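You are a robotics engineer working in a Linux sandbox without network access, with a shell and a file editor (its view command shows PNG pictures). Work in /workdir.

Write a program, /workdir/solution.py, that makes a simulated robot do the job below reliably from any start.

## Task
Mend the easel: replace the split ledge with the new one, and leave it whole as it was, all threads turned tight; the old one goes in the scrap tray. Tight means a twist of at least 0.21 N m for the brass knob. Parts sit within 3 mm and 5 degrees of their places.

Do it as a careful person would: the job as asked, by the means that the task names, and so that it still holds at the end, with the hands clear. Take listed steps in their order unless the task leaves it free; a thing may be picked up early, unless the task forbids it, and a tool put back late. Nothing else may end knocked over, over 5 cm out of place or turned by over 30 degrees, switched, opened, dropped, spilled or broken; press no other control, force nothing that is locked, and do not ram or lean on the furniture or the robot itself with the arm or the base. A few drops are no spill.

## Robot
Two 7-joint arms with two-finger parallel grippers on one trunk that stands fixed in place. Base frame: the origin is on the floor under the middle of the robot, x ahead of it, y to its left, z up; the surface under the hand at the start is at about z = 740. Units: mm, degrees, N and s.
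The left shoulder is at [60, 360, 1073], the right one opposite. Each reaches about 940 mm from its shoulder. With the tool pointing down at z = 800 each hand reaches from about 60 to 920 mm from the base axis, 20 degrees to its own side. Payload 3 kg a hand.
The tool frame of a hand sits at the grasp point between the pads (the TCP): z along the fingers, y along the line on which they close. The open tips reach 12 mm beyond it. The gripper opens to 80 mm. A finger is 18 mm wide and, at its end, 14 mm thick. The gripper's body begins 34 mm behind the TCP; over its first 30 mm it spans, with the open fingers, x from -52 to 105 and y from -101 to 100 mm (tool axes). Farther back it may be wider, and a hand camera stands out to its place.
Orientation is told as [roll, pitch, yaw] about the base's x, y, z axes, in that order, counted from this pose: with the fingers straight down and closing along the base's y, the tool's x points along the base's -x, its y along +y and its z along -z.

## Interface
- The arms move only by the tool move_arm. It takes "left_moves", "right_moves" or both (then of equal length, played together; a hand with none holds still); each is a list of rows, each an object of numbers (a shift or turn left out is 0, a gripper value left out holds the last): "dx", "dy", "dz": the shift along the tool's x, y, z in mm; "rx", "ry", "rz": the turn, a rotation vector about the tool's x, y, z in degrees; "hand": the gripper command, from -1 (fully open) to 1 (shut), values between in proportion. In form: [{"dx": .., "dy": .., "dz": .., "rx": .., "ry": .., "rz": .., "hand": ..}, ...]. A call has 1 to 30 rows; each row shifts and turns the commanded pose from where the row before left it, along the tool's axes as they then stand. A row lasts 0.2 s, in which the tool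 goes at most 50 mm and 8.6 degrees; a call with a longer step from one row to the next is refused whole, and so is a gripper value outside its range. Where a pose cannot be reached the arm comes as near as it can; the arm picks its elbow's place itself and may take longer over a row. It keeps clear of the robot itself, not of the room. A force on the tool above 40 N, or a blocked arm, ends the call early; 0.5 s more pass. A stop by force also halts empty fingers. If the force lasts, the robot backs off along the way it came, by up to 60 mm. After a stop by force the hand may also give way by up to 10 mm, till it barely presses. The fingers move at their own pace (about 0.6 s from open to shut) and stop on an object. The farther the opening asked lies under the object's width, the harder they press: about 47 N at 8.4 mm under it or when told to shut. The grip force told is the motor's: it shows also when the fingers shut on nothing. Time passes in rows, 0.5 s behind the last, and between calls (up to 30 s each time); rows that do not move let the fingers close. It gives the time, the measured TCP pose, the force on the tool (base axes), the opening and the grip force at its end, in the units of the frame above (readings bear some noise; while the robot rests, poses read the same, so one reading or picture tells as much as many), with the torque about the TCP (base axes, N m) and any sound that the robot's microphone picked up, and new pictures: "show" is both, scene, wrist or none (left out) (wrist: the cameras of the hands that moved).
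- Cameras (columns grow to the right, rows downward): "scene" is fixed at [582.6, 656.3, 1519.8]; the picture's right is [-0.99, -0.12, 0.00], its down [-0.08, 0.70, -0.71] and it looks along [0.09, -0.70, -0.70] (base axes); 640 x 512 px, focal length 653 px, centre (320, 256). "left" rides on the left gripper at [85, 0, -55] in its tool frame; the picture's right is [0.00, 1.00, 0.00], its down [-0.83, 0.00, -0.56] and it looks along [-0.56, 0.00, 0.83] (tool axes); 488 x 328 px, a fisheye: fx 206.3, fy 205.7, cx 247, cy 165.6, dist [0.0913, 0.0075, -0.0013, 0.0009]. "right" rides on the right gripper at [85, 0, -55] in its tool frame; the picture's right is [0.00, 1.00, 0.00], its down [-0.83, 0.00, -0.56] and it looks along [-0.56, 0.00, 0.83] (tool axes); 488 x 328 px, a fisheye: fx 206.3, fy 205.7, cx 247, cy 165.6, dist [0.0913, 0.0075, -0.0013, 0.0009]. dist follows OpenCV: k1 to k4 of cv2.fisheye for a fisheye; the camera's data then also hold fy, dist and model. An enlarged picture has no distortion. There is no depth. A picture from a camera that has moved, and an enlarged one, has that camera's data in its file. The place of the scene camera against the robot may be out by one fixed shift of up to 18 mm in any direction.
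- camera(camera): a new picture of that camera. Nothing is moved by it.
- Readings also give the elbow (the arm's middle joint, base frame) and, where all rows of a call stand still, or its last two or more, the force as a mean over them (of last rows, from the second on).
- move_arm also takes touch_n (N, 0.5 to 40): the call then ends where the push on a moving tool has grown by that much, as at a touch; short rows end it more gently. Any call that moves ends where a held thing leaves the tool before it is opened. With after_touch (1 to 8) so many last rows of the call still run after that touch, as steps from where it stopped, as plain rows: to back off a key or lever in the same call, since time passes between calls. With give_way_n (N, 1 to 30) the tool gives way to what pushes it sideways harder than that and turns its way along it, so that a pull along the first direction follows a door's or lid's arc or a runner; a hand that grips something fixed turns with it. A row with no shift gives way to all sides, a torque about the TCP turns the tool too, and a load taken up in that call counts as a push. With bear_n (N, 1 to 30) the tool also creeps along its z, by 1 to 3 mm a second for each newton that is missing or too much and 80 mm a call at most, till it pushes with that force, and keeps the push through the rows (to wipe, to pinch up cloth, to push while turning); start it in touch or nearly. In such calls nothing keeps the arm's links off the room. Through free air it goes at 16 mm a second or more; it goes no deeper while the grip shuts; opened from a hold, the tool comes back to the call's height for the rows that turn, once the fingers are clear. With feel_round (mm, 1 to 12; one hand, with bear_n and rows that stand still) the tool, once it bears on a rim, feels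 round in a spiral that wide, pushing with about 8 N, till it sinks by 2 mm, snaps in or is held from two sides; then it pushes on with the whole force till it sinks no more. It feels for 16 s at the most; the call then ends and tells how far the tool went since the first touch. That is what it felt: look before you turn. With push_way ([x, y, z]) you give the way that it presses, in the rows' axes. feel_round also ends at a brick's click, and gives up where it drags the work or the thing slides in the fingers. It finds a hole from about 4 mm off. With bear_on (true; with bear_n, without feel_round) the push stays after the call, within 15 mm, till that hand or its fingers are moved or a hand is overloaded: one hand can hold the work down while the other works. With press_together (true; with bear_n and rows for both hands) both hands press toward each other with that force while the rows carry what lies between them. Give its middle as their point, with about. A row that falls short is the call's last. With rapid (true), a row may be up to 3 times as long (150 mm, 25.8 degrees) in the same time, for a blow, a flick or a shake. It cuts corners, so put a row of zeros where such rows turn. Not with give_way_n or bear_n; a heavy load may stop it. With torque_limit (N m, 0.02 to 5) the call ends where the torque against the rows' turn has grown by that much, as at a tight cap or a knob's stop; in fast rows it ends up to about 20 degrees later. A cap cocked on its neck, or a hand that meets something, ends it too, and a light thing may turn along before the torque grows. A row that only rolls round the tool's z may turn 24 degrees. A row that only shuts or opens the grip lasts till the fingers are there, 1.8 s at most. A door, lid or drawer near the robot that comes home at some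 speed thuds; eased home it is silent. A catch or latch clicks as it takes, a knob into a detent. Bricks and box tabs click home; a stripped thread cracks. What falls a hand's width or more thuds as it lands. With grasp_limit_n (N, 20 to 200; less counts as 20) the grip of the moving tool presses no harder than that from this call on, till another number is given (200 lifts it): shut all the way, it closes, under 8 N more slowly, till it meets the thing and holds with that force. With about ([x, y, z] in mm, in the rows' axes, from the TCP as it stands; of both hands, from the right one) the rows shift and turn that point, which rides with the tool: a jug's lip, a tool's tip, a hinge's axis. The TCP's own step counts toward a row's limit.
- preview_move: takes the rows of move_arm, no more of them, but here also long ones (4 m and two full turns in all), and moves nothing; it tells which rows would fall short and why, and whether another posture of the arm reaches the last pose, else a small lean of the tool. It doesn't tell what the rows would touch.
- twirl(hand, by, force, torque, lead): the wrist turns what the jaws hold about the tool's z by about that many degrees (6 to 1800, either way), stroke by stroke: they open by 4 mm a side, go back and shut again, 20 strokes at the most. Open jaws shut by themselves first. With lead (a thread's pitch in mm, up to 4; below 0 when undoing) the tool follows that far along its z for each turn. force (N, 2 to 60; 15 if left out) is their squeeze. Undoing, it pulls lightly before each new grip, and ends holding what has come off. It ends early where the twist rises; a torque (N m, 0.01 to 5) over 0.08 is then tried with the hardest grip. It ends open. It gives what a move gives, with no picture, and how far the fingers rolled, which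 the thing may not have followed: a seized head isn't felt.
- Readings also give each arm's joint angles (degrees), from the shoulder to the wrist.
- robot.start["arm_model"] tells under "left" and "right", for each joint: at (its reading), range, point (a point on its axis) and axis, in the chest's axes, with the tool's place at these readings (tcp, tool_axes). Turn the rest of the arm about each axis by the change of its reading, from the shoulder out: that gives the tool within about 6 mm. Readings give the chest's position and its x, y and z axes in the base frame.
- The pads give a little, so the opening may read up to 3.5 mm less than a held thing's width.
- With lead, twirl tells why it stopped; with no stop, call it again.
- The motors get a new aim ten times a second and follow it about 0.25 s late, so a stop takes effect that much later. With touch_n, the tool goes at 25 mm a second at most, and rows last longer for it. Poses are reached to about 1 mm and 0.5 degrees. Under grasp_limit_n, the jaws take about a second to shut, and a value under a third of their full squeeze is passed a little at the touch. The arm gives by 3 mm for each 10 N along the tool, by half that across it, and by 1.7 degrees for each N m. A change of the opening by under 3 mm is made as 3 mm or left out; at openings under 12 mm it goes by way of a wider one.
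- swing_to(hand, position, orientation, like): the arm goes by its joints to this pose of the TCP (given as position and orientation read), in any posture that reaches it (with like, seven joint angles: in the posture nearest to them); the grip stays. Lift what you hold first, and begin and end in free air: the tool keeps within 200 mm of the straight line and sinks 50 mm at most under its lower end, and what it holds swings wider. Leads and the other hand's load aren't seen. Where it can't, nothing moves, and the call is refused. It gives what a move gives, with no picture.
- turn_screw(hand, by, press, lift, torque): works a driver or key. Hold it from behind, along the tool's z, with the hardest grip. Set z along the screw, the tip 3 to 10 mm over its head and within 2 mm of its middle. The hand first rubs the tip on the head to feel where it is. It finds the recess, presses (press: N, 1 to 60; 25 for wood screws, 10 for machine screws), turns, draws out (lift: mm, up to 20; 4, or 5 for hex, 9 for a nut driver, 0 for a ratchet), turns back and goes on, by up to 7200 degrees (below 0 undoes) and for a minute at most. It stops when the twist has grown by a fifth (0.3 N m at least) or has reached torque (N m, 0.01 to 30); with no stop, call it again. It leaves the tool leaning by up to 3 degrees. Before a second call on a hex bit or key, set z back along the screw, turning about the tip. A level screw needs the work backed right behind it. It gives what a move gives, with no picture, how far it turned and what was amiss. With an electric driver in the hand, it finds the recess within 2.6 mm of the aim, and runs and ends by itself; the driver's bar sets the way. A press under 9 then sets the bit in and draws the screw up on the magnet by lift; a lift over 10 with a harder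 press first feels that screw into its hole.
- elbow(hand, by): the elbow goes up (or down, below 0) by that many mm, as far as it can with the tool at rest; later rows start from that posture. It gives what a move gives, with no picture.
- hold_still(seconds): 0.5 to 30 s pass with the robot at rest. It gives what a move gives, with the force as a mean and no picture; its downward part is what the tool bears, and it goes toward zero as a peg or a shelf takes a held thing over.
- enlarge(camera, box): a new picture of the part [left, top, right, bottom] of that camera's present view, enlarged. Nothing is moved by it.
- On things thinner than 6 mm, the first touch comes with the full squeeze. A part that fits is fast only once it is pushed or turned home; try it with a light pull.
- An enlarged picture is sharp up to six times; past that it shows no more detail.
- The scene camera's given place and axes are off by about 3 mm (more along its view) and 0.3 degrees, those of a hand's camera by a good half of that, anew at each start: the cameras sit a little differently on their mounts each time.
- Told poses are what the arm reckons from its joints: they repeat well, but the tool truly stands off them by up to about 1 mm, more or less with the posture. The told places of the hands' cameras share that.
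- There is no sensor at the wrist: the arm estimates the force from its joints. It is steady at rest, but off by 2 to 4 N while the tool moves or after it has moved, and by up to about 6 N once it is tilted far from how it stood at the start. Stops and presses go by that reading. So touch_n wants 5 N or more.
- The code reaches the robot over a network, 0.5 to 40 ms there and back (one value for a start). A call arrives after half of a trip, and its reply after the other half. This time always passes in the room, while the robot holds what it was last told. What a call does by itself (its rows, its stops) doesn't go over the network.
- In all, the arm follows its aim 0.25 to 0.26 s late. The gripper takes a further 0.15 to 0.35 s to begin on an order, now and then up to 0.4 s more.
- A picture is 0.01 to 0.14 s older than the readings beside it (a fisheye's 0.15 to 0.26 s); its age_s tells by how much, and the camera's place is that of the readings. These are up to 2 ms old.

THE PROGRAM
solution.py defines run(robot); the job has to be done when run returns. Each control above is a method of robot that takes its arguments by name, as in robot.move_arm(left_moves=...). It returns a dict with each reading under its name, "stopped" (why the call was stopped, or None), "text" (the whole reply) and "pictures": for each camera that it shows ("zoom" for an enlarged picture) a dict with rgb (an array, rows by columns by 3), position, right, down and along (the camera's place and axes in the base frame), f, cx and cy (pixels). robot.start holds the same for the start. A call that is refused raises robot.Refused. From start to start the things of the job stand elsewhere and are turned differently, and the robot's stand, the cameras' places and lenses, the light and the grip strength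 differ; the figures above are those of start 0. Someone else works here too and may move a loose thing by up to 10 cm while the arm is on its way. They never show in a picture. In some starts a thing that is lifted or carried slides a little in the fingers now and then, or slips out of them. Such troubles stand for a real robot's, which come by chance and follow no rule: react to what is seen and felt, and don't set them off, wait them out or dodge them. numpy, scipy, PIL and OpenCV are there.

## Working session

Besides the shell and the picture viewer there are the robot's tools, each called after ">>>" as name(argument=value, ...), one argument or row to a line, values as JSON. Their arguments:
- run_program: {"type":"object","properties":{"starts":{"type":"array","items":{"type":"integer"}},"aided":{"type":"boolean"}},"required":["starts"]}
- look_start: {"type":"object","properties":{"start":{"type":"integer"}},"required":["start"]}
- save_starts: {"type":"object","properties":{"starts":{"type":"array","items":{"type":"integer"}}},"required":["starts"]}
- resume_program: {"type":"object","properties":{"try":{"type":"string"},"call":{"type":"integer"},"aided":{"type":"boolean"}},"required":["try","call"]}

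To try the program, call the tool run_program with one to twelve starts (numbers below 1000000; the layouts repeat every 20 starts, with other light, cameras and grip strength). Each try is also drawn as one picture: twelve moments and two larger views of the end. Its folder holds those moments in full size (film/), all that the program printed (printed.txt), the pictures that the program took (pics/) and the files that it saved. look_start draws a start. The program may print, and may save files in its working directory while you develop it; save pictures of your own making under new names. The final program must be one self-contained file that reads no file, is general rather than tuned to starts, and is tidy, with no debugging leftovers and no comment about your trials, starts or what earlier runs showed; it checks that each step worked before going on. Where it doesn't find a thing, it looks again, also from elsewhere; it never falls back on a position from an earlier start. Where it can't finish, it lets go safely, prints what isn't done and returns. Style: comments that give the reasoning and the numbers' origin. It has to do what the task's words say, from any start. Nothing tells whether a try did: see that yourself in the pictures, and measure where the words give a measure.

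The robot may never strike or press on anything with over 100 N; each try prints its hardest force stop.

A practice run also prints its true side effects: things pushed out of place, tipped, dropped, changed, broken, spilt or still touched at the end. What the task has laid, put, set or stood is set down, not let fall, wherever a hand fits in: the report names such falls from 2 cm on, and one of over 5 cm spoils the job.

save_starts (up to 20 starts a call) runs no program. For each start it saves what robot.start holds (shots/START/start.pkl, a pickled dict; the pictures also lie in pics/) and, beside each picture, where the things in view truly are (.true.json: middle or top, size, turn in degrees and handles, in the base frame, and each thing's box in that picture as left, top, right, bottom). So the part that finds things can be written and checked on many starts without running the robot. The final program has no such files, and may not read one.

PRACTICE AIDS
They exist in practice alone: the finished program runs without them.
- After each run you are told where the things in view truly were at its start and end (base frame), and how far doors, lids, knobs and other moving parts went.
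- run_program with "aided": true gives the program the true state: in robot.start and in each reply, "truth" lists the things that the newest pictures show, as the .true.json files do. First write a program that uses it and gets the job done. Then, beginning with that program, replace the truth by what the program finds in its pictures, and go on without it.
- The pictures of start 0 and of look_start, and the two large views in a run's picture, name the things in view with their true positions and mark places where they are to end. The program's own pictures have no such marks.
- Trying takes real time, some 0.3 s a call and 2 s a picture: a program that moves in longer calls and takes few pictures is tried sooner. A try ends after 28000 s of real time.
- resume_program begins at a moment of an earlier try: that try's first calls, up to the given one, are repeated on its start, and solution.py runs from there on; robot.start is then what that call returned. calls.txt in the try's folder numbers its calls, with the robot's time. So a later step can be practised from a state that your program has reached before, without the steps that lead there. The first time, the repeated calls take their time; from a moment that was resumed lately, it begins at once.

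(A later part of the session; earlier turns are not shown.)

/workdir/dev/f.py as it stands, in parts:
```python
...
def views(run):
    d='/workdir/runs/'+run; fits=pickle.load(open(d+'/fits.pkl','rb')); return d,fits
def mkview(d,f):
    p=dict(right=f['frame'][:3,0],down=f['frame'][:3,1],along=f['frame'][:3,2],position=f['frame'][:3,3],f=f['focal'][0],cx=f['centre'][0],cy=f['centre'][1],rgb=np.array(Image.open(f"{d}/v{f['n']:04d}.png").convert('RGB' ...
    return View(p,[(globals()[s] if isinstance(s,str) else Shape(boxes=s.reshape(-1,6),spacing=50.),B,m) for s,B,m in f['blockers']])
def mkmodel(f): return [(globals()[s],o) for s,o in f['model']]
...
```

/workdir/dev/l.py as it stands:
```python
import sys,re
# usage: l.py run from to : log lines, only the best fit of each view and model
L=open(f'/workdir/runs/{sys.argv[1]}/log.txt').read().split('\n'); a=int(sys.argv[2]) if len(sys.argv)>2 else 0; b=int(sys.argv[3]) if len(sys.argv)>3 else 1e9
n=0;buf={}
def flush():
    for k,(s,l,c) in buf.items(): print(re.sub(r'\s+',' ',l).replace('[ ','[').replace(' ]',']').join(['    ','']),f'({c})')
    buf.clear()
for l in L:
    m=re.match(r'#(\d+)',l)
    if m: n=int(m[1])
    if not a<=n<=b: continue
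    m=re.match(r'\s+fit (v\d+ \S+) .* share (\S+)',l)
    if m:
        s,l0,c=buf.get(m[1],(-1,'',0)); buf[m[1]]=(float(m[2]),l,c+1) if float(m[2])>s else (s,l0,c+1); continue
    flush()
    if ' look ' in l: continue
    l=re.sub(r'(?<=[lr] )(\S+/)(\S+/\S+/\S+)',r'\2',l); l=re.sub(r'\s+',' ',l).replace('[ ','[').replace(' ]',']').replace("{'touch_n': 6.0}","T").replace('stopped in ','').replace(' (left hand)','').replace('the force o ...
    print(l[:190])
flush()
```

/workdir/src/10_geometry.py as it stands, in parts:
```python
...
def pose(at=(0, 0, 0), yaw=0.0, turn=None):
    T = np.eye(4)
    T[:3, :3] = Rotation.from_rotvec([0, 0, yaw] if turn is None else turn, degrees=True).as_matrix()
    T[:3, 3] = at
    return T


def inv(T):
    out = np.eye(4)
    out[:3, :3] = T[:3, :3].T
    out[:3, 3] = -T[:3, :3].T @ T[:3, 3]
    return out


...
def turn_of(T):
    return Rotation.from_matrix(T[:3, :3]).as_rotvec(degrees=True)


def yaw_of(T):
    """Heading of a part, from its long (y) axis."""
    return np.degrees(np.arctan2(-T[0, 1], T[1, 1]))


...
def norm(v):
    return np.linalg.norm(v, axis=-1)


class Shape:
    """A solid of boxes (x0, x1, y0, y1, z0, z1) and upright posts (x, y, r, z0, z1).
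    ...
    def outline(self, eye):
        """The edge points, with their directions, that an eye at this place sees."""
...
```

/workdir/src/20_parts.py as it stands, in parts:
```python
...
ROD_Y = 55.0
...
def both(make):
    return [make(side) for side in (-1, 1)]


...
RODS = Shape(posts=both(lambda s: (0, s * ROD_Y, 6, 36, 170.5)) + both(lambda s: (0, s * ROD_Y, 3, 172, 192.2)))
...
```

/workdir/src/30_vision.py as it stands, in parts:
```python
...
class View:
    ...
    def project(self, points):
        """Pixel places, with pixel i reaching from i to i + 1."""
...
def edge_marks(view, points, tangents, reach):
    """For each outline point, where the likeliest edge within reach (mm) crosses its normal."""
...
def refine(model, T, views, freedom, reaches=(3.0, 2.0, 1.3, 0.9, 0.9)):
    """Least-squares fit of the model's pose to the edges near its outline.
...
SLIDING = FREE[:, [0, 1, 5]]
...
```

```bash
cd /workdir; for r in 0 4 5 7 14; do echo "--- $r"; python3 dev/l.py 016_start$r | grep -E "TRAY" ; done; n=$(grep "fit.*TRAY" runs/016_start7/log.txt | awk '{print $2}' | uniq | tr -d v | tr '\n' ' '); m=$(grep "fit.*TRAY" runs/016_start4/log.txt | awk '{print $2}' | uniq | tr -d v | tr '\n' ' '); cd dev; K=0.8 python3 f.py 4 016_start7 $n 016_start4 $m
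```

```text
--- 0
     fit v338 TRAY [567.46 -200.14 750.2] [0. 0. 0.31] share 0.54 moved [2.81 -0.17 0.] (10)
     fit v339 TRAY [567.37 -200.15 750.2] [0. 0. 0.01] share 0.53 moved [-0.21 -0.01 0.] (3)
--- 4
     fit v315 TRAY [617.37 -248.31 749.1] [0. 0. 0.17] share 0.57 moved [-3.02 0.51 0.] (10)
     fit v316 TRAY [617.31 -248.53 749.1] [0. 0. 0.1] share 0.52 moved [0.01 -0.23 0.] (3)
--- 5
     fit v343 TRAY [366.54 -250.39 749.5] [0. 0. -0.1] share 0.74 moved [2.84 -0.53 0.] (10)
     fit v344 TRAY [366.73 -250.29 749.5] [0. 0. -0.09] share 0.61 moved [0.25 0.08 0.] (3)
--- 7
     fit v321 TRAY [419.02 -194.92 749.5] [0. 0. 0.19] share 0.63 moved [2.05 -1.79 0.] (10)
     fit v322 TRAY [417.37 -198.57 749.5] [0. 0. -0.06] share 0.52 moved [0.2 0.37 0.] (3)
--- 14
     fit v324 TRAY [417.24 -200.69 750.] [0. 0. 0.17] share 0.55 moved [1.29 0.3 0.] (10)
     fit v325 TRAY [417.03 -200.63 750.] [0. 0. 0.] share 0.39 moved [-0.04 0.09 0.] (3)
     fit v326 TRAY [416.8 -200.67 750.] [0. 0. 0.07] share 0.45 moved [0.66 0.04 0.] (3)
(390, 1560, 3)
```

View /workdir/dev/m.png

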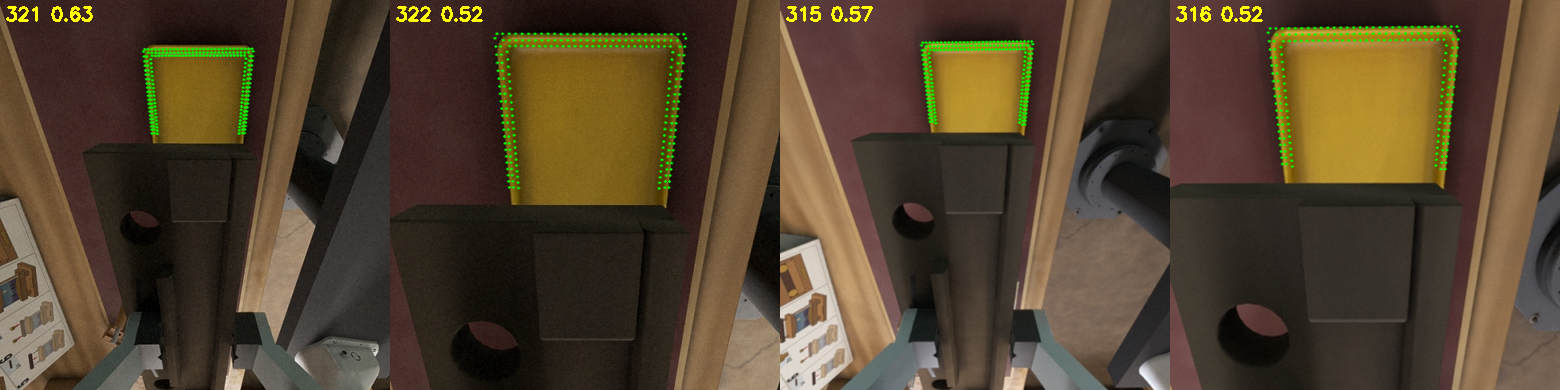

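```bash
cd /workdir; sed -n 272,297p src/50_job.py; grep -h -o "\['[^]]*'\]" runs/016_start*/log.txt | sort | uniq -c | sort -rn | head; grep -n "^!!" runs/016_start{0,4,5,7,14}/log.txt | cut -c1-200; for r in 0 4; do grep -B1 "^!! put_on" runs/016_start$r/log.txt | grep -o "^#[0-9]*"; done
```

```text
        tints = np.full((len(points), 2), np.nan)
        for view in self.overviews:
            seen = view.free(points)
            r, g, b = np.log(view.sample(cv2.blur(view.rgb, (3, 3)), view.project(points)) + 20.0).T
            tints[seen] = np.c_[r - g, g - b][seen]
        return tints

    def find_tray(self, arm):
        start = shifted(self.home, (-100, -220, 0))  # the search begins on the right arm's part of the board
        self.tray = None
        for guess in self.hunt(arm, alone(TRAY), start, np.arange(-90, 90, 4), self.things()):
            T, share, _ = self.examine(arm, alone(TRAY), guess, SLIDING, self.things())
            if share > SURE - 0.1:
                self.tray = T
                return
        raise GiveUp("the scrap tray wasn't found")

    def is_seated(self, arm, part):
        """Whether the part shows within the task's 3 mm and 5 degrees of its place, from either of two sides."""
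        part.place = ON_EASEL
        for x in -30, 30:
            view = self.see_easel(arm, (x, 0, 265))
            view.blockers += [(shape, self.easel @ seat, 1.0) for shape, seat in self.assembly(part)[1:]
                              if shape is RODS or seat[2, 3] > part.seat[2, 3]]
            T, share = refine(part.model, self.easel @ part.seat, [view], SLIDING)
            error = inv(self.easel @ part.seat) @ T
      2 ['the right forearm leant on something, up to 40 N']
      2 ['the right forearm leant on something, up to 37 N']
      1 ['the right forearm leant on something, up to 39 N']
      1 ['the right forearm leant on something, up to 38 N']
runs/016_start0/log.txt:704:!! put_on Setback('the new ledge stopped +132 mm from the height of its seat')
runs/016_start4/log.txt:743:!! put_on Setback('the canvas stopped +8 mm from the height of its seat')
runs/016_start4/log.txt:805:!! put_on Setback('the canvas holder stopped +51 mm from the height of its seat')
#391
#387
#421
```

```bash
cd /workdir; python3 dev/l.py 016_start0 378 410; echo; python3 dev/l.py 016_start4 372 440
```

```text
#378 646s l withdraw/rise/move [592.3 251.5 828.] [-0.5 0.4 -89.2] F[-1.4 2.6 -3.4] Tz 0.06 w29.2 g47.3 q7 -68 
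#379 647s l go/travel/move [592.7 251.3 930.7] [-0.5 0.4 -89.2] F[-1. 1.1 -3.7] Tz 0.03 w29.2 g47.1 q7 -73 
#380 650s l go/travel/move [580. 33.9 991.3] [-0.1 -0.1 -88.] F[1.5 0.7 -1.9] Tz 0.0 w29.2 g46.9 q7 -50 
     fit v381 EASEL [672.58 38.2 750.2] [0. 0. 3.11] share 0.66 moved [0.54 0.04 0.] (1)
     fit v381 RODS [672.51 38.22 750.2] [0. 0. 3.21] share 0.68 moved [-0.06 0.02 0.] (1)
== see_load left
     fit v382 LEDGE [597.79 25.84 961.95] [-0.49 7.96 1.61] share 0.65 moved [-2.47 2.57 1.27] (28)
 in hand [-0.39 1.49 -0.11] [7.86 -0.25 0.38]
#383 652s l go/travel/move [580.3 34.2 994.4] [0. -0.1 -88.] F[0.7 0.1 -3.8] Tz 0.02 w29.2 g47.3 q7 -50 
#384 653s l go/travel/move [650.5 45.2 993.] [8. 0.4 -86.2] F[-0.2 -0.8 -0.8] Tz 0.05 w29.2 g46.4 q7 -46 
#385 654s l go/travel/move [650.2 45.2 991.7] [7.9 0.4 -86.2] F[-0.5 -1.5 0.1] Tz 0.08 w29.2 g46.8 q7 -46 
#386 655s l put_on/feel_to/move T [650.7 45.5 974.8] [7.9 0.4 -86.2] F[-0.6 -0.2 -1.] Tz 0.04 w29.2 g47.0 q7 -46 
#387 659s l put_on/feel_to/move T [650.2 45.4 946.1] [7.9 -0.1 -86.7] F[-1.5 1.3 -1.1] Tz -0.08 w29.2 g46.6 q7 -46 STOP row 17: touch; the commanded pose now l 
#388 660s l put_on/feel_to/move T [650.2 44.9 945.9] [7.9 -0.3 -86.6] F[-2.1 1.1 -1.3] Tz -0.08 w29.2 g46.5 q7 -46 STOP row 3: touch; the commanded pose now li 
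#389 662s l put_on/feel_to/move T [649.7 44.4 944.6] [7.9 -0.2 -86.8] F[-3.9 2.2 -1.4] Tz -0.27 w29.2 g46.9 q7 -46 STOP row 4: touch; the commanded pose now li 
#390 663s l put_on/feel_to/move T [649.8 44.8 944.8] [7.9 -0.4 -86.7] F[-4. -0.9 -2.8] Tz -0.05 w29.2 g46.6 q7 -46 STOP row 3: touch; the commanded pose now li 
#391 665s l draw_off/feel_to/move T [650. 45.7 975.9] [7.9 0.1 -86.7] F[-0.6 2.3 -3.8] Tz 0.05 w29.2 g46.5 q7 -47 
!! put_on Setback('the new ledge stopped +132 mm from the height of its seat')
#392 666s l withdraw/rise/move [650.4 45.1 991.4] [7.9 0.1 -86.7] F[-2.1 1.6 -2.4] Tz 0.02 w29.2 g46.4 q7 -47 
== put_on new ledge
#393 667s l go/travel/move [650.4 45.2 993.] [7.9 0.1 -86.7] F[-2.7 1.4 -3.3] Tz 0.02 w29.2 g46.4 q7 -47 
#394 668s l go/travel/move [582.4 33.5 994.] [0. 0. -86.6] F[-0.9 -0.1 -0.6] Tz 0.01 w29.2 g47.0 q7 -48 
     fit v395 EASEL [672.85 38.18 750.2] [0. 0. 3.12] share 0.63 moved [0.34 -0.04 0.] (3)
     fit v395 RODS [672.88 38.14 750.2] [0. 0. 3.24] share 0.71 moved [0.03 -0.04 0.] (1)
== see_load left
     fit v396 LEDGE [603.14 26.08 966.73] [-0.08 0.13 3.17] share 0.64 moved [2.71 0.15 -1.94] (28)
 in hand [-0.52 0.36 0.23] [0.14 -0.07 0.23]
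#397 674s l go/travel/move [652.4 45.3 991.7] [0. 0. -86.7] F[-2.6 2.4 -1.9] Tz -0.02 w29.2 g46.8 q7 -51 
#398 676s l put_on/feel_to/move T [652.2 44.9 975.2] [0. 0. -86.7] F[-2.2 -0.1 -1.1] Tz 0.06 w29.2 g46.8 q7 -51 
#399 680s l put_on/feel_to/move T [652.5 45.9 943.6] [0.5 0. -86.6] F[0.7 2. -1.3] Tz -0.07 w29.2 g46.6 q7 -50 
#400 685s l put_on/feel_to/move T [651.9 45.7 818.6] [0.5 0. -86.7] F[-1.3 -0.6 0.8] Tz 0.06 w29.2 g46.5 q7 -47 
#401 687s l put_on/feel_to/move T [652.3 45.8 813.1] [0. 0.1 -86.2] F[0.5 -0.1 -1.2] Tz 0.0 w29.2 g46.2 q7 -47 STOP row 7: touch; the commanded pose now li 
#402 688s l put_on/feel_to/move T [652.4 45.8 813.] [-0.1 0.1 -86.2] F[0.4 0.6 -0.6] Tz 0.08 w29.2 g46.1 q7 -47 STOP row 3: touch; the commanded pose now li 
#403 689s l put_on/let_go/set_fingers [652.3 45.8 812.9] [-0.1 0.1 -86.2] F[0.3 0.2 -1.1] Tz 0.09 w48.4 g0.0 q7 -47 
#404 691s l withdraw/rise/move [652.4 45.3 928.2] [0. 0. -86.6] F[0. 0.7 -0.7] Tz 0.03 w48.4 g0.1 q7 -50 
== is_seated left new ledge
#405 693s l go/travel/move [642.8 36.8 1015.1] [0. 0. -86.7] F[-2.3 2. -3.1] Tz -0.01 w48.4 g0.2 q7 -51 
     fit v406 EASEL [673.17 38. 750.2] [0. 0. 3.1] share 0.53 moved [0.29 -0.14 0.] (3)
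     fit v406 LEDGE [673.46 38.62 786.2] [0. 0. 3.6] share 0.65 moved [0.29 0.62 0.] (1)
== put_on canvas
#407 698s l go/travel/move [513.1 40.5 928.8] [0.2 0. -89.7] F[-2. 1.6 -0.2] Tz 0.04 w48.4 g0.1 q7 -48 
#408 699s l go/travel/move [513.5 41.6 902.] [-0.1 0.1 -90.2] F[-1.4 1.4 -0.5] Tz 0.13 w48.4 g0.1 q7 -47 
     fit v409 CANVAS [513.42 33.59 749.82] [0.43 0.02 0.09] share 0.97 moved [0.35 0.47 0.42] (3)
#410 700s l pick/reach_round/set_fingers [513.6 41.8 902.1] [-0.1 0. -90.2] F[-1.5 1.1 -0.7] Tz 0.14 w34.3 g0.1 q7 -47 

#372 666s l go/travel/move [561. -6. 873.4] [-0.4 0.1 -90.2] F[-0.3 -1.3 -1.2] Tz -0.07 w34.0 g0.1 q7 -44 
#373 669s l reach_round/feel_to/move T [559.9 -6.4 840.6] [0.2 0.2 -90.2] F[-0.1 -0.2 -1.8] Tz 0.01 w34.0 g0.1 q7 -42 
#374 670s l reach_round/feel_to/move T [560.6 -6.1 832.] [-0.1 -0.2 -90.2] F[-1.6 -2.1 -2.2] Tz 0.1 w34.0 g0.0 q7 -43 
     fit v375 CANVAS [560.43 -14.52 749.51] [-0.04 0.19 -0.19] share 0.94 moved [0.41 -0.27 0.16] (3)
#376 672s l pick/clasp/set_fingers [560.6 -6. 832.1] [-0.1 -0.2 -90.1] F[-1.6 -2.1 -2.2] Tz 0.12 w15.6 g40.0 q7 -43 
#377 673s l withdraw/rise/move [560.9 -6. 881.6] [-0.1 -0.2 -90.1] F[-0.2 -1.5 -3.3] Tz -0.21 w15.6 g40.6 q7 -44 
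#378 674s l go/travel/move [561.1 -6.6 913.2] [-0.1 -0.2 -90.1] F[-0.2 -0.7 -3.6] Tz -0.02 w15.6 g40.2 q7 -46 
#379 676s l go/travel/move [626.3 -13.7 1047.2] [-0.4 0.1 -90.2] F[0.7 -1.3 -1.5] Tz -0.06 w15.6 g40.1 q7 -50 
     fit v380 EASEL [715.44 -13.39 749.1] [0. 0. -0.06] share 0.51 moved [0.14 0.48 0.] (3)
     fit v380 RODS [716.04 -13.71 749.1] [0. 0. -0.2] share 0.57 moved [0.6 -0.32 0.] (1)
== see_load left
     fit v381 CANVAS [624.55 -20.81 963.73] [1.27 0.19 -0.25] share 0.92 moved [-1.01 0.99 -0.83] (1)
 in hand [-0.95 -1.44 0.32] [-0.21 1.17 0.05]
#382 682s l go/travel/move [697.5 -4.8 1047.1] [-0.2 -1. -90.3] F[-1.7 -0.3 -1.2] Tz 0.04 w15.6 g40.2 q7 -55 
#383 688s l put_on/feel_to/move T [700.3 -4.9 899.9] [0.1 -1.3 -90.3] F[-0.4 -1.7 -3.2] Tz 0.2 w15.6 g39.7 q7 -53 
#384 689s l put_on/feel_to/move T [700. -5.3 895.2] [0.1 -1.3 -90.3] F[-0.2 -2.1 -2.7] Tz 0.0 w15.6 g39.8 q7 -53 
#385 691s l put_on/feel_to/move T [700.8 -5.2 890.4] [-0.1 -1.3 -90.2] F[0.1 -1.4 -2.1] Tz 0.03 w15.6 g39.4 q7 -53 STOP row 6: touch; the commanded pose now li 
#386 692s l put_on/feel_to/move T [700.2 -5.4 890.6] [-0.1 -1.2 -90.2] F[0.1 -1.9 -1.2] Tz 0.09 w15.6 g40.0 q7 -53 STOP row 3: touch; the commanded pose now li 
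#387 698s l draw_off/feel_to/move T [700.5 -4.7 1032.] [-0.2 -1.3 -90.2] F[-0.9 0.7 -0.8] Tz -0.15 w15.6 g40.1 q7 -55 
!! put_on Setback('the canvas stopped +8 mm from the height of its seat')
#388 699s l withdraw/rise/move [700.7 -4.4 1047.] [-0.2 -1.3 -90.2] F[-0.8 -0.5 -1.6] Tz -0.08 w15.6 g40.6 q7 -55 
== put_on canvas
#389 701s l go/travel/move [625.8 -13.8 1047.] [-0.1 -0.2 -90.1] F[-0.2 -1.1 -1.5] Tz 0.05 w15.6 g40.8 q7 -51 
     fit v390 EASEL [715.19 -14.41 749.1] [0. 0. -0.05] share 0.46 moved [-0.85 -0.7 0.] (3)
     fit v390 RODS [715.88 -14.89 749.1] [0. 0. -0.35] share 0.54 moved [0.69 -0.48 0.] (1)
== see_load left
     fit v391 CANVAS [624.73 -21.38 963.7] [0.95 0. -0.14] share 0.92 moved [0.23 -0.03 0.14] (1)
 in hand [-0.96 -1.05 0.18] [-0.09 1.15 0.04]
#392 705s l go/travel/move [698.1 -5.9 1046.9] [-0.1 -0.8 -90.2] F[-0.8 0.4 -0.8] Tz 0.05 w15.6 g40.1 q7 -54 
#393 712s l put_on/feel_to/move T [697.9 -5.6 899.5] [-0.1 -1.6 -90.1] F[-2.4 -0.7 -2.7] Tz 0.14 w15.6 g40.0 q7 -53 
#394 713s l put_on/feel_to/move T [697.8 -5.6 894.9] [-0.1 -1.5 -90.1] F[-1.3 -0.6 -2.2] Tz 0.14 w15.6 g40.2 q7 -53 
#395 715s l put_on/feel_to/move T [698.3 -5.9 882.4] [0.1 -0.9 -90.6] F[-2.2 0.2 0.9] Tz -0.02 w15.6 g40.1 q7 -53 STOP row 9: touch; the commanded pose now li 
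#396 716s l put_on/feel_to/move T [698.9 -6.2 882.1] [-0.2 -0.8 -90.2] F[-1.8 -0.5 -0.6] Tz -0.06 w15.6 g40.1 q7 -53 STOP row 4: touch; the commanded pose now li 
#397 718s l put_on/let_go/set_fingers [698.9 -6.1 882.] [-0.2 -0.8 -90.2] F[-1.9 -0.2 -0.7] Tz -0.05 w33.6 g0.2 q7 -53 
#398 719s l withdraw/rise/move [699.1 -6.4 928.3] [-0.1 -0.8 -90.2] F[0.8 -0.6 -1.9] Tz -0.06 w33.6 g0.0 q7 -53 
== is_seated left canvas
#399 720s l go/travel/move [686.2 -14.1 1014.8] [0. -0.2 -90.2] F[0.4 -1.8 -1.] Tz 0.02 w33.6 g0.0 q7 -53 
     fit v400 EASEL [716.28 -13.83 749.1] [0. 0. -0.4] share 0.49 moved [0.4 1.06 0.] (3)
     fit v400 CANVAS [697.07 -13.81 799.1] [0. 0. -0.26] share 0.67 moved [0.29 -0.11 0.] (1)
== put_on canvas holder
#401 728s l go/travel/move [570.2 315.6 976.] [0. -0.2 -90.2] F[-0.8 -1.7 -1.5] Tz 0.06 w33.6 g0.1 q7 -85 
#402 730s l go/travel/move [569.5 315.9 837.6] [0.2 0.2 -90.2] F[0.1 0.3 -2.1] Tz 0.08 w33.6 g0.0 q7 -79 
     fit v403 HOLDER [580.75 315.17 751.73] [0.17 9.35 -0.02] share 0.88 moved [0.03 -0.19 0.57] (3)
#404 732s l pick/reach_round/set_fingers [569.4 315.9 837.7] [0.2 0.2 -90.2] F[0.3 0.1 -2.] Tz 0.08 w65.6 g0.1 q7 -79 
#405 733s l go/travel/move [572.7 315.5 818.9] [-9.4 0.3 -90.3] F[-0.1 -0.2 -1.4] Tz -0.04 w65.6 g0.0 q7 -80 
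#406 735s l reach_round/feel_to/move T [572.4 314.5 778.1] [-9.4 0.3 -89.7] F[-0.9 -1.2 -1.8] Tz 0.04 w65.6 g0.0 q7 -79 
#407 737s l reach_round/feel_to/move T [572.7 314.8 770.1] [-9.4 0.3 -89.7] F[0. -2.4 -2.8] Tz -0.07 w65.6 g0.1 q7 -79 
     fit v408 HOLDER [581.18 315.23 751.36] [0.16 9.35 0.02] share 0.93 moved [0.43 0.06 -0.37] (3)
#409 739s l pick/clasp/set_fingers [572.7 314.7 770.3] [-9.4 0.3 -90.1] F[-0.7 -1.6 -2.5] Tz 0.0 w47.2 g40.1 q7 -79 
#410 740s l withdraw/rise/move [572.6 315.3 819.8] [-9.4 0.3 -90.1] F[1.3 0.5 -2.3] Tz 0.0 w47.2 g40.2 q7 -80 
#411 742s l go/travel/move [572.3 315.3 934.2] [-9.4 0.3 -90.1] F[-1.2 0. -2.7] Tz 0.05 w47.2 g39.8 q7 -84 
#412 745s l go/travel/move [627.1 -12.2 989.1] [0.1 -0.1 -90.4] F[0.4 -0.2 -2.] Tz -0.22 w47.2 g40.1 q7 -50 
     fit v413 EASEL [719.59 -14.06 749.1] [0. 0. 2.83] share 0.37 moved [0.31 -0.23 0.] (3)
     fit v413 RODS [719.32 -13.81 749.1] [0. 0. 2.85] share 0.34 moved [-0.27 0.25 0.] (1)
== see_load left
     fit v414 HOLDER [636.85 -11.42 972.62] [-0.55 -1.01 -0.51] share 0.71 moved [-1.3 0.44 0.81] (1)
 in hand [1.03 -1.55 -0.33] [-0.91 -0.45 0.12]
#415 750s l go/travel/move [709.7 -14.9 980.] [-1. 0.2 -87.3] F[-0.4 -2.2 -3.7] Tz -0.08 w47.2 g40.0 q7 -51 
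#416 752s l put_on/feel_to/move T [709.2 -15.3 963.6] [-0.9 0.7 -86.8] F[-1. -0.3 -4.1] Tz 0.15 w47.2 g40.3 q7 -50 
#417 754s l put_on/feel_to/move T [710.2 -14.9 959.1] [-0.9 0.1 -86.9] F[-1. 0.2 -1.5] Tz 0.02 w47.2 g40.0 q7 -51 STOP row 5: touch; the commanded pose now li 
#418 755s l put_on/feel_to/move T [710.6 -15.2 958.4] [-1. 0.1 -87.] F[-0.9 0.7 -2.2] Tz -0.01 w47.2 g39.4 q7 -51 STOP row 4: touch; the commanded pose now li 
#419 756s l put_on/feel_to/move T [710. -16. 957.1] [-0.7 0.2 -87.1] F[-1.5 0. -1.2] Tz 0.12 w47.2 g39.5 q7 -51 STOP row 4: touch; the commanded pose now li 
#420 758s l put_on/feel_to/move T [709.9 -15.8 956.4] [-1.3 0.3 -87.2] F[-1.5 -1.7 -2.4] Tz -0.08 w47.2 g40.0 q7 -51 STOP row 4: touch; the commanded pose now li 
#421 759s l draw_off/feel_to/move T [709.8 -15.4 972.1] [-0.9 0.7 -86.7] F[0.5 -1.8 -3.7] Tz 0.01 w47.2 g39.8 q7 -50 
!! put_on Setback('the canvas holder stopped +51 mm from the height of its seat')
#422 760s l withdraw/rise/move [709.9 -15.5 980.1] [-0.9 0.7 -86.7] F[-0.8 -0.8 -2.4] Tz 0.04 w47.2 g40.0 q7 -50 
== put_on canvas holder
#423 761s l go/travel/move [628.9 -17.8 987.9] [-0.1 -0.2 -87.2] F[-2.5 -0.7 -3.] Tz -0.04 w47.2 g40.0 q7 -47 
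     fit v424 EASEL [716.5 -14.89 749.1] [0. 0. -0.61] share 0.38 moved [-0.82 -0.08 0.] (3)
     fit v424 RODS [715.96 -14.62 749.1] [0. 0. -0.27] share 0.58 moved [-0.54 0.26 0.] (1)
== see_load left
     fit v425 HOLDER [638.81 -16.75 971.55] [-2.86 -2.54 3.02] share 0.73 moved [0.27 -0.24 0.17] (1)
 in hand [1.37 -1.78 -0.15] [-2.57 -2.72 -0.22]
#426 766s l go/travel/move [707.7 -16.5 980.8] [-2.8 2.9 -90.7] F[-0.5 0.5 -0.6] Tz -0.08 w47.2 g39.8 q7 -54 
#427 768s l put_on/feel_to/move T [706.2 -15.9 963.8] [-2.4 2.5 -90.6] F[0. 1.1 -1.2] Tz -0.01 w47.2 g39.8 q7 -54 
#428 772s l put_on/feel_to/move T [706.7 -15.7 931.8] [-2.7 2.9 -90.6] F[-0.1 0.8 -2.4] Tz 0.12 w47.2 g40.1 q7 -53 
#429 773s l put_on/feel_to/move T [706.6 -15.8 911.4] [-2.4 2.5 -90.6] F[-1.5 -0.9 -2.6] Tz 0.15 w47.2 g39.8 q7 -53 
#430 775s l put_on/feel_to/move T [706.6 -15.7 906.] [-2.2 3.1 -90.6] F[-0.6 -1.4 -2.] Tz 0.17 w47.2 g40.1 q7 -53 STOP row 7: touch; the commanded pose now li 
#431 776s l put_on/feel_to/move T [707.3 -15.6 906.] [-2.3 3.1 -90.5] F[-1. -1.7 -1.1] Tz 0.15 w47.2 g39.8 q7 -53 STOP row 4: touch; the commanded pose now li 
#432 777s l put_on/let_go/set_fingers [707.3 -15.5 905.9] [-2.3 3.1 -90.5] F[-1. -1.8 -1.2] Tz 0.15 w66.2 g0.0 q7 -53 
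#433 778s l withdraw/rise/move [706.9 -15.7 938.3] [-2.4 3.1 -90.5] F[-0.3 1. -1.9] Tz 0.06 w66.2 g0.0 q7 -53 
== is_seated left canvas holder
#434 780s l go/travel/move [686.3 -14.3 1014.6] [0. -0.1 -90.4] F[-0.4 -0.7 -0.5] Tz 0.07 w66.2 g0.0 q7 -53 
     fit v435 EASEL [716.67 -13.77 749.1] [0. 0. -0.33] share 0.41 moved [0.71 0.86 0.] (3)
     fit v435 HOLDER [716.6 -15.47 889.1] [0. 0. -0.38] share 0.67 moved [-0.07 -1.7 0.] (1)
== put_on crown bar
#436 787s l go/travel/move [560.5 145.6 975.4] [0.1 -0.1 -90.] F[1.2 -0.6 -1.6] Tz -0.03 w66.2 g0.0 q7 -65 
#437 789s l go/travel/move [561. 146.1 832.2] [-0.1 0. -90.] F[-0.4 -0.7 -2.7] Tz -0.08 w66.2 g0.1 q7 -58 
     fit v438 CROWN [561.73 145.67 748.64] [-0.44 -0.03 -0.15] share 0.81 moved [0.73 -0.33 -0.37] (3)
#439 790s l pick/reach_round/set_fingers [561. 146.2 832.3] [-0.1 0. -90.] F[-0.3 -0.7 -2.9] Tz -0.08 w42.2 g0.1 q7 -58 
#440 791s l go/travel/move [561.6 145.9 811.6] [0.3 -0.3 -90.1] F[-0.3 0.3 -3.1] Tz 0.06 w42.2 g0.1 q7 -57 
```

```bash
cd /workdir/dev; cat f.py; K=1.0 python3 f.py 3 016_start0 382 396 016_start4 413 424 414 425
```

```text
# usage: f.py run cols n [n ...]   draws the best fit per model on those views
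from v import *
import pickle
def views(run):
    d='/workdir/runs/'+run; fits=pickle.load(open(d+'/fits.pkl','rb')); return d,fits
def mkview(d,f):
    p=dict(right=f['frame'][:3,0],down=f['frame'][:3,1],along=f['frame'][:3,2],position=f['frame'][:3,3],f=f['focal'][0],cx=f['centre'][0],cy=f['centre'][1],rgb=np.array(Image.open(f"{d}/v{f['n']:04d}.png").convert('RGB')))
    return View(p,[(globals()[s] if isinstance(s,str) else Shape(boxes=s.reshape(-1,6),spacing=50.),B,m) for s,B,m in f['blockers']])
def mkmodel(f): return [(globals()[s],o) for s,o in f['model']]
if __name__=='__main__':
    ims=[];cols=int(sys.argv[1]);k=float(os.environ.get('K',1.3))
    for a in sys.argv[2:]:
        if not a.isdigit(): d,fits=views(a); continue
        fs=[f for f in fits if f['n']==int(a)]; best={}
        for f in fs:
            key=tuple(s for s,_ in f['model'])
            if key not in best or f['share']>best[key]['share']: best[key]=f
        v=mkview(d,fs[0]); im=draw(v,[(mkmodel(f),f['T']) for f in best.values()] if not os.environ.get('RAW') else [],k)
        cv2.putText(im,a+' '+' '.join(f"{f['share']:.2f}" for f in best.values()),(5,20),0,.6,(255,255,0),2); ims.append(im)
    sheet(ims,cols)
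(976, 1464, 3)
```

View /workdir/dev/m.png

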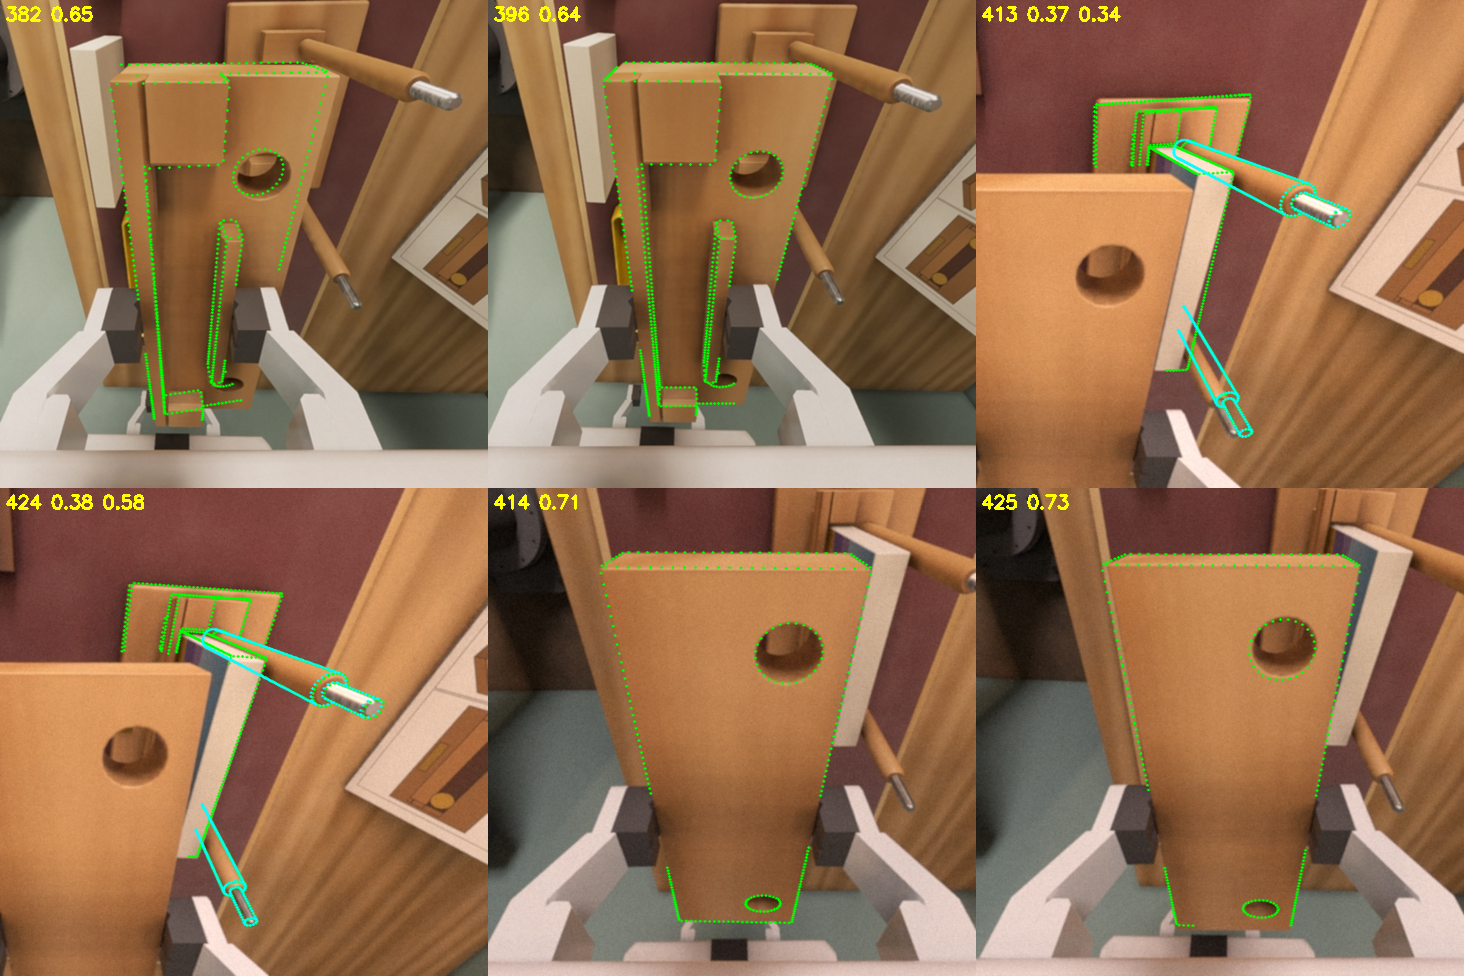

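```bash
cd /workdir; grep -h "in hand" runs/01[56]_start*/log.txt | sed 's/[][]//g' | awk '{print $3,$4,$5,$6,$7,$8}' > /tmp/ih.txt; python3 - <<'E'
import numpy as np
np.set_printoptions(precision=2,suppress=True,linewidth=150)
a=np.loadtxt('/tmp/ih.txt');print(len(a));print(np.percentile(np.abs(a),[50,75,90,95,100],axis=0));print(np.median(a,0))
print(a[(np.abs(a[:,3:])>1.5).any(1)|(np.abs(a[:,:3])>2.5).any(1)])
E
cat > dev/b1.py <<'E'
from f import *
import itertools
def score(view,model,T,reach=0.9):
    P,D=view.outline(model,T); marks,n,w=edge_marks(view,P,D,reach)
    e=((marks-view.project(P))*n).sum(1)*norm(P-view.eye)/view.focal[0]
    return np.mean((w>0.05)&(np.abs(e)<0.6*reach)), np.mean(w*(np.abs(e)<0.6*reach)), np.mean(w*np.exp(-(e/0.5)**2))
if __name__=='__main__':
  for run,n in (('016_start0',382),('016_start0',396),('016_start4',413),('016_start4',424)):
    d,fits=views(run);fs=[f for f in fits if f['n']==n and f['model'][0][0]!='RODS'];v=mkview(d,fs[0]);print(run,n)
    rows=[(f['share'],*score(v,mkmodel(f),f['T']),*f['T'][:3,3],*turn_of(f['T'])) for f in fs]
    print(np.array(rows[:1]+sorted(rows[1:],reverse=True)[:7]))
E
cd dev; python3 b1.py
```

```text
103
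[[ 0.47  0.74  0.41  0.23  0.22  0.1 ]
 [ 0.92  1.26  0.73  0.39  0.4   0.17]
 [ 1.24  1.54  1.15  0.72  0.58  0.32]
 [ 1.5   1.56  1.38  1.28  0.72  0.38]
 [ 3.47  2.04 14.53  7.86  2.72  0.6 ]]
[-0.05 -0.2  -0.04 -0.09  0.    0.  ]
[[-3.47  0.35  0.59 -0.2  -0.2  -0.  ]
 [-0.39  1.49 -0.11  7.86 -0.25  0.38]
 [ 0.64  1.23 14.53 -0.47 -0.03 -0.17]
 [-1.15  2.04 -0.48  6.37  0.59  0.38]
 [ 1.37 -1.78 -0.15 -2.57 -2.72 -0.22]
 [ 1.73 -1.55 -0.28 -2.51 -0.58 -0.1 ]]
016_start0 382
[[  0.63   0.63   0.5    0.44 600.82  25.92 964.13  -0.48  -0.1    1.71]
 [  0.65   0.64   0.46   0.4  597.79  25.84 961.95  -0.49   7.96   1.61]
 [  0.63   0.63   0.5    0.44 600.82  25.92 964.13  -0.48  -0.1    1.71]
 [  0.5    0.51   0.41   0.34 600.08  26.34 965.28   0.51   0.83   2.07]
 [  0.47   0.47   0.37   0.31 600.13  26.18 961.07   1.95  -0.51   0.91]
 [  0.47   0.47   0.32   0.27 597.93  30.79 962.1   -2.73   7.15   1.9 ]
 [  0.45   0.45   0.34   0.28 600.24  23.56 968.07  -6.21   2.09   2.14]
 [  0.43   0.44   0.32   0.28 600.13  24.05 967.06  -4.6    2.     1.88]]
016_start0 396
[[  0.6    0.6    0.42   0.38 599.88  25.98 963.95   0.06   8.81   3.13]
 [  0.64   0.64   0.52   0.45 603.14  26.08 966.73  -0.08   0.13   3.17]
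 [  0.6    0.6    0.42   0.38 599.88  25.98 963.95   0.06   8.81   3.13]
 [  0.59   0.6    0.42   0.38 599.86  26.05 963.91   0.2    8.86   3.13]
 [  0.54   0.53   0.36   0.33 599.91  22.39 963.99   0.24   9.33   3.12]
 [  0.53   0.53   0.37   0.33 599.9   21.23 964.08  -0.31   9.52   3.17]
 [  0.51   0.52   0.39   0.32 601.17  26.57 963.76   3.3    4.58   2.52]
 [  0.51   0.5    0.36   0.32 599.29  32.79 963.93   0.59   9.52   3.06]]
016_start4 413
[[  0.35   0.36   0.29   0.24 716.43 -13.94 749.1    0.     0.    -0.41]
 [  0.37   0.37   0.32   0.27 719.59 -14.06 749.1    0.     0.     2.83]
 [  0.35   0.36   0.29   0.24 716.43 -13.94 749.1    0.     0.    -0.41]]
016_start4 424
[[  0.34   0.33   0.3    0.24 719.88 -14.79 749.1    0.     0.     3.43]
 [  0.38   0.39   0.35   0.29 716.5  -14.89 749.1    0.     0.    -0.61]
 [  0.23   0.23   0.2    0.17 717.11 -10.26 749.1    0.     0.     0.09]]
```

```bash
cd /workdir/dev; cat > b2.py <<'E'
from f import *
import glob,time
def rods(sp): return Shape(posts=both(lambda s: (0, s * ROD_Y, 6, 36, 170.5)) + both(lambda s: (0, s * ROD_Y, 3, 172, 192.2)),spacing=sp)
R={sp:rods(sp) for sp in (2.0,0.8)}
for run in sys.argv[1:]:
    d,fits=views(run); seen=set()
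    for f in fits:
        if f['model'][0][0]!='RODS' or f['n'] in seen: continue
        seen.add(f['n']); g=[h for h in fits if h['n']==f['n']][0]; v=mkview(d,g); ref=f['T'] if f['share']>0.45 else g['T']
        out=f"{run} {f['n']} n{len(g['model'])} rods {f['share']:.2f}"
        for sp,Rd in R.items():
            model=[(Rd if s is RODS else s,o) for s,o in mkmodel(g)]
            res=[refine(model,ref@pose((x,y,0),yaw),[v],SLIDING) for x,y,yaw in ((0,0,0),(3,0,3),(-3,0,3),(3,0,-3),(-3,0,-3),(5,0,0),(-5,0,0),(0,4,0),(0,-4,0))]
            err=[(norm((inv(ref)@T)[:2,3])+abs(yaw_of(inv(ref)@T)),s) for T,s in res]
            good=max([s for e,s in err if e<1.5],default=0);bad=max([s for e,s in err if e>=2.5],default=0)
            out+=f" | {sp}: first err {err[0][0]:.2f} good {good:.2f} bad {bad:.2f}"
        print(out,flush=True)
E
python3 b2.py 016_start4 016_start0 016_start7 016_start14
```

```text
016_start4 355 n2 rods 0.59 | 2.0: first err 1.01 good 0.52 bad 0.36 | 0.8: first err 0.96 good 0.55 bad 0.42
016_start4 380 n3 rods 0.57 | 2.0: first err 0.82 good 0.51 bad 0.32 | 0.8: first err 0.83 good 0.55 bad 0.39
016_start4 390 n3 rods 0.54 | 2.0: first err 1.14 good 0.46 bad 0.29 | 0.8: first err 1.10 good 0.50 bad 0.34
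016_start4 413 n4 rods 0.34 | 2.0: first err 0.01 good 0.36 bad 0.39 | 0.8: first err 0.15 good 0.43 bad 0.37
016_start4 424 n4 rods 0.58 | 2.0: first err 0.94 good 0.38 bad 0.34 | 0.8: first err 0.78 good 0.46 bad 0.33
016_start4 449 n5 rods 0.39 | 2.0: first err 0.01 good 0.43 bad 0.34 | 0.8: first err 0.11 good 0.43 bad 0.31
016_start4 473 n6 rods 0.50 | 2.0: first err 0.99 good 0.53 bad 0.42 | 0.8: first err 0.99 good 0.51 bad 0.41
016_start4 686 n7 rods 0.77 | 2.0: first err 1.24 good 0.54 bad 0.37 | 0.8: first err 1.17 good 0.51 bad 0.35
016_start0 381 n2 rods 0.68 | 2.0: first err 0.17 good 0.66 bad 0.45 | 0.8: first err 0.16 good 0.70 bad 0.48
016_start0 395 n2 rods 0.71 | 2.0: first err 0.16 good 0.63 bad 0.43 | 0.8: first err 0.07 good 0.68 bad 0.50
016_start0 419 n3 rods 0.64 | 2.0: first err 1.10 good 0.52 bad 0.42 | 0.8: first err 0.57 good 0.57 bad 0.36
016_start0 443 n4 rods 0.70 | 2.0: first err 0.40 good 0.59 bad 0.39 | 0.8: first err 0.19 good 0.64 bad 0.47
016_start0 468 n5 rods 0.53 | 2.0: first err 0.80 good 0.61 bad 0.39 | 0.8: first err 0.78 good 0.56 bad 0.33
016_start0 492 n6 rods 0.68 | 2.0: first err 1.93 good 0.00 bad 0.41 | 0.8: first err 1.82 good 0.00 bad 0.41
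016_start0 706 n7 rods 0.82 | 2.0: first err 0.99 good 0.52 bad 0.36 | 0.8: first err 0.71 good 0.52 bad 0.33
016_start7 362 n2 rods 0.57 | 2.0: first err 1.73 good 0.00 bad 0.48 | 0.8: first err 1.34 good 0.61 bad 0.43
016_start7 392 n3 rods 0.54 | 2.0: first err 0.21 good 0.55 bad 0.35 | 0.8: first err 0.16 good 0.59 bad 0.36
016_start7 416 n4 rods 0.33 | 2.0: first err 0.02 good 0.38 bad 0.34 | 0.8: first err 1.44 good 0.37 bad 0.32
016_start7 441 n5 rods 0.51 | 2.0: first err 1.11 good 0.41 bad 0.29 | 0.8: first err 1.17 good 0.43 bad 0.28
016_start7 464 n6 rods 0.43 | 2.0: first err 0.02 good 0.56 bad 0.39 | 0.8: first err 0.07 good 0.55 bad 0.41
016_start7 588 n7 rods 0.59 | 2.0: first err 0.55 good 0.54 bad 0.36 | 0.8: first err 0.47 good 0.56 bad 0.35
016_start14 352 n2 rods 0.71 | 2.0: first err 0.48 good 0.63 bad 0.47 | 0.8: first err 0.48 good 0.67 bad 0.50
016_start14 377 n3 rods 0.68 | 2.0: first err 0.84 good 0.58 bad 0.38 | 0.8: first err 0.63 good 0.60 bad 0.38
016_start14 401 n4 rods 0.69 | 2.0: first err 0.38 good 0.57 bad 0.31 | 0.8: first err 0.33 good 0.63 bad 0.42
016_start14 427 n5 rods 0.48 | 2.0: first err 0.98 good 0.59 bad 0.39 | 0.8: first err 0.67 good 0.55 bad 0.37
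016_start14 450 n6 rods 0.47 | 2.0: first err 0.39 good 0.71 bad 0.48 | 0.8: first err 0.35 good 0.67 bad 0.46
016_start14 632 n7 rods 0.77 | 2.0: first err 1.09 good 0.56 bad 0.28 | 0.8: first err 1.05 good 0.56 bad 0.29
```

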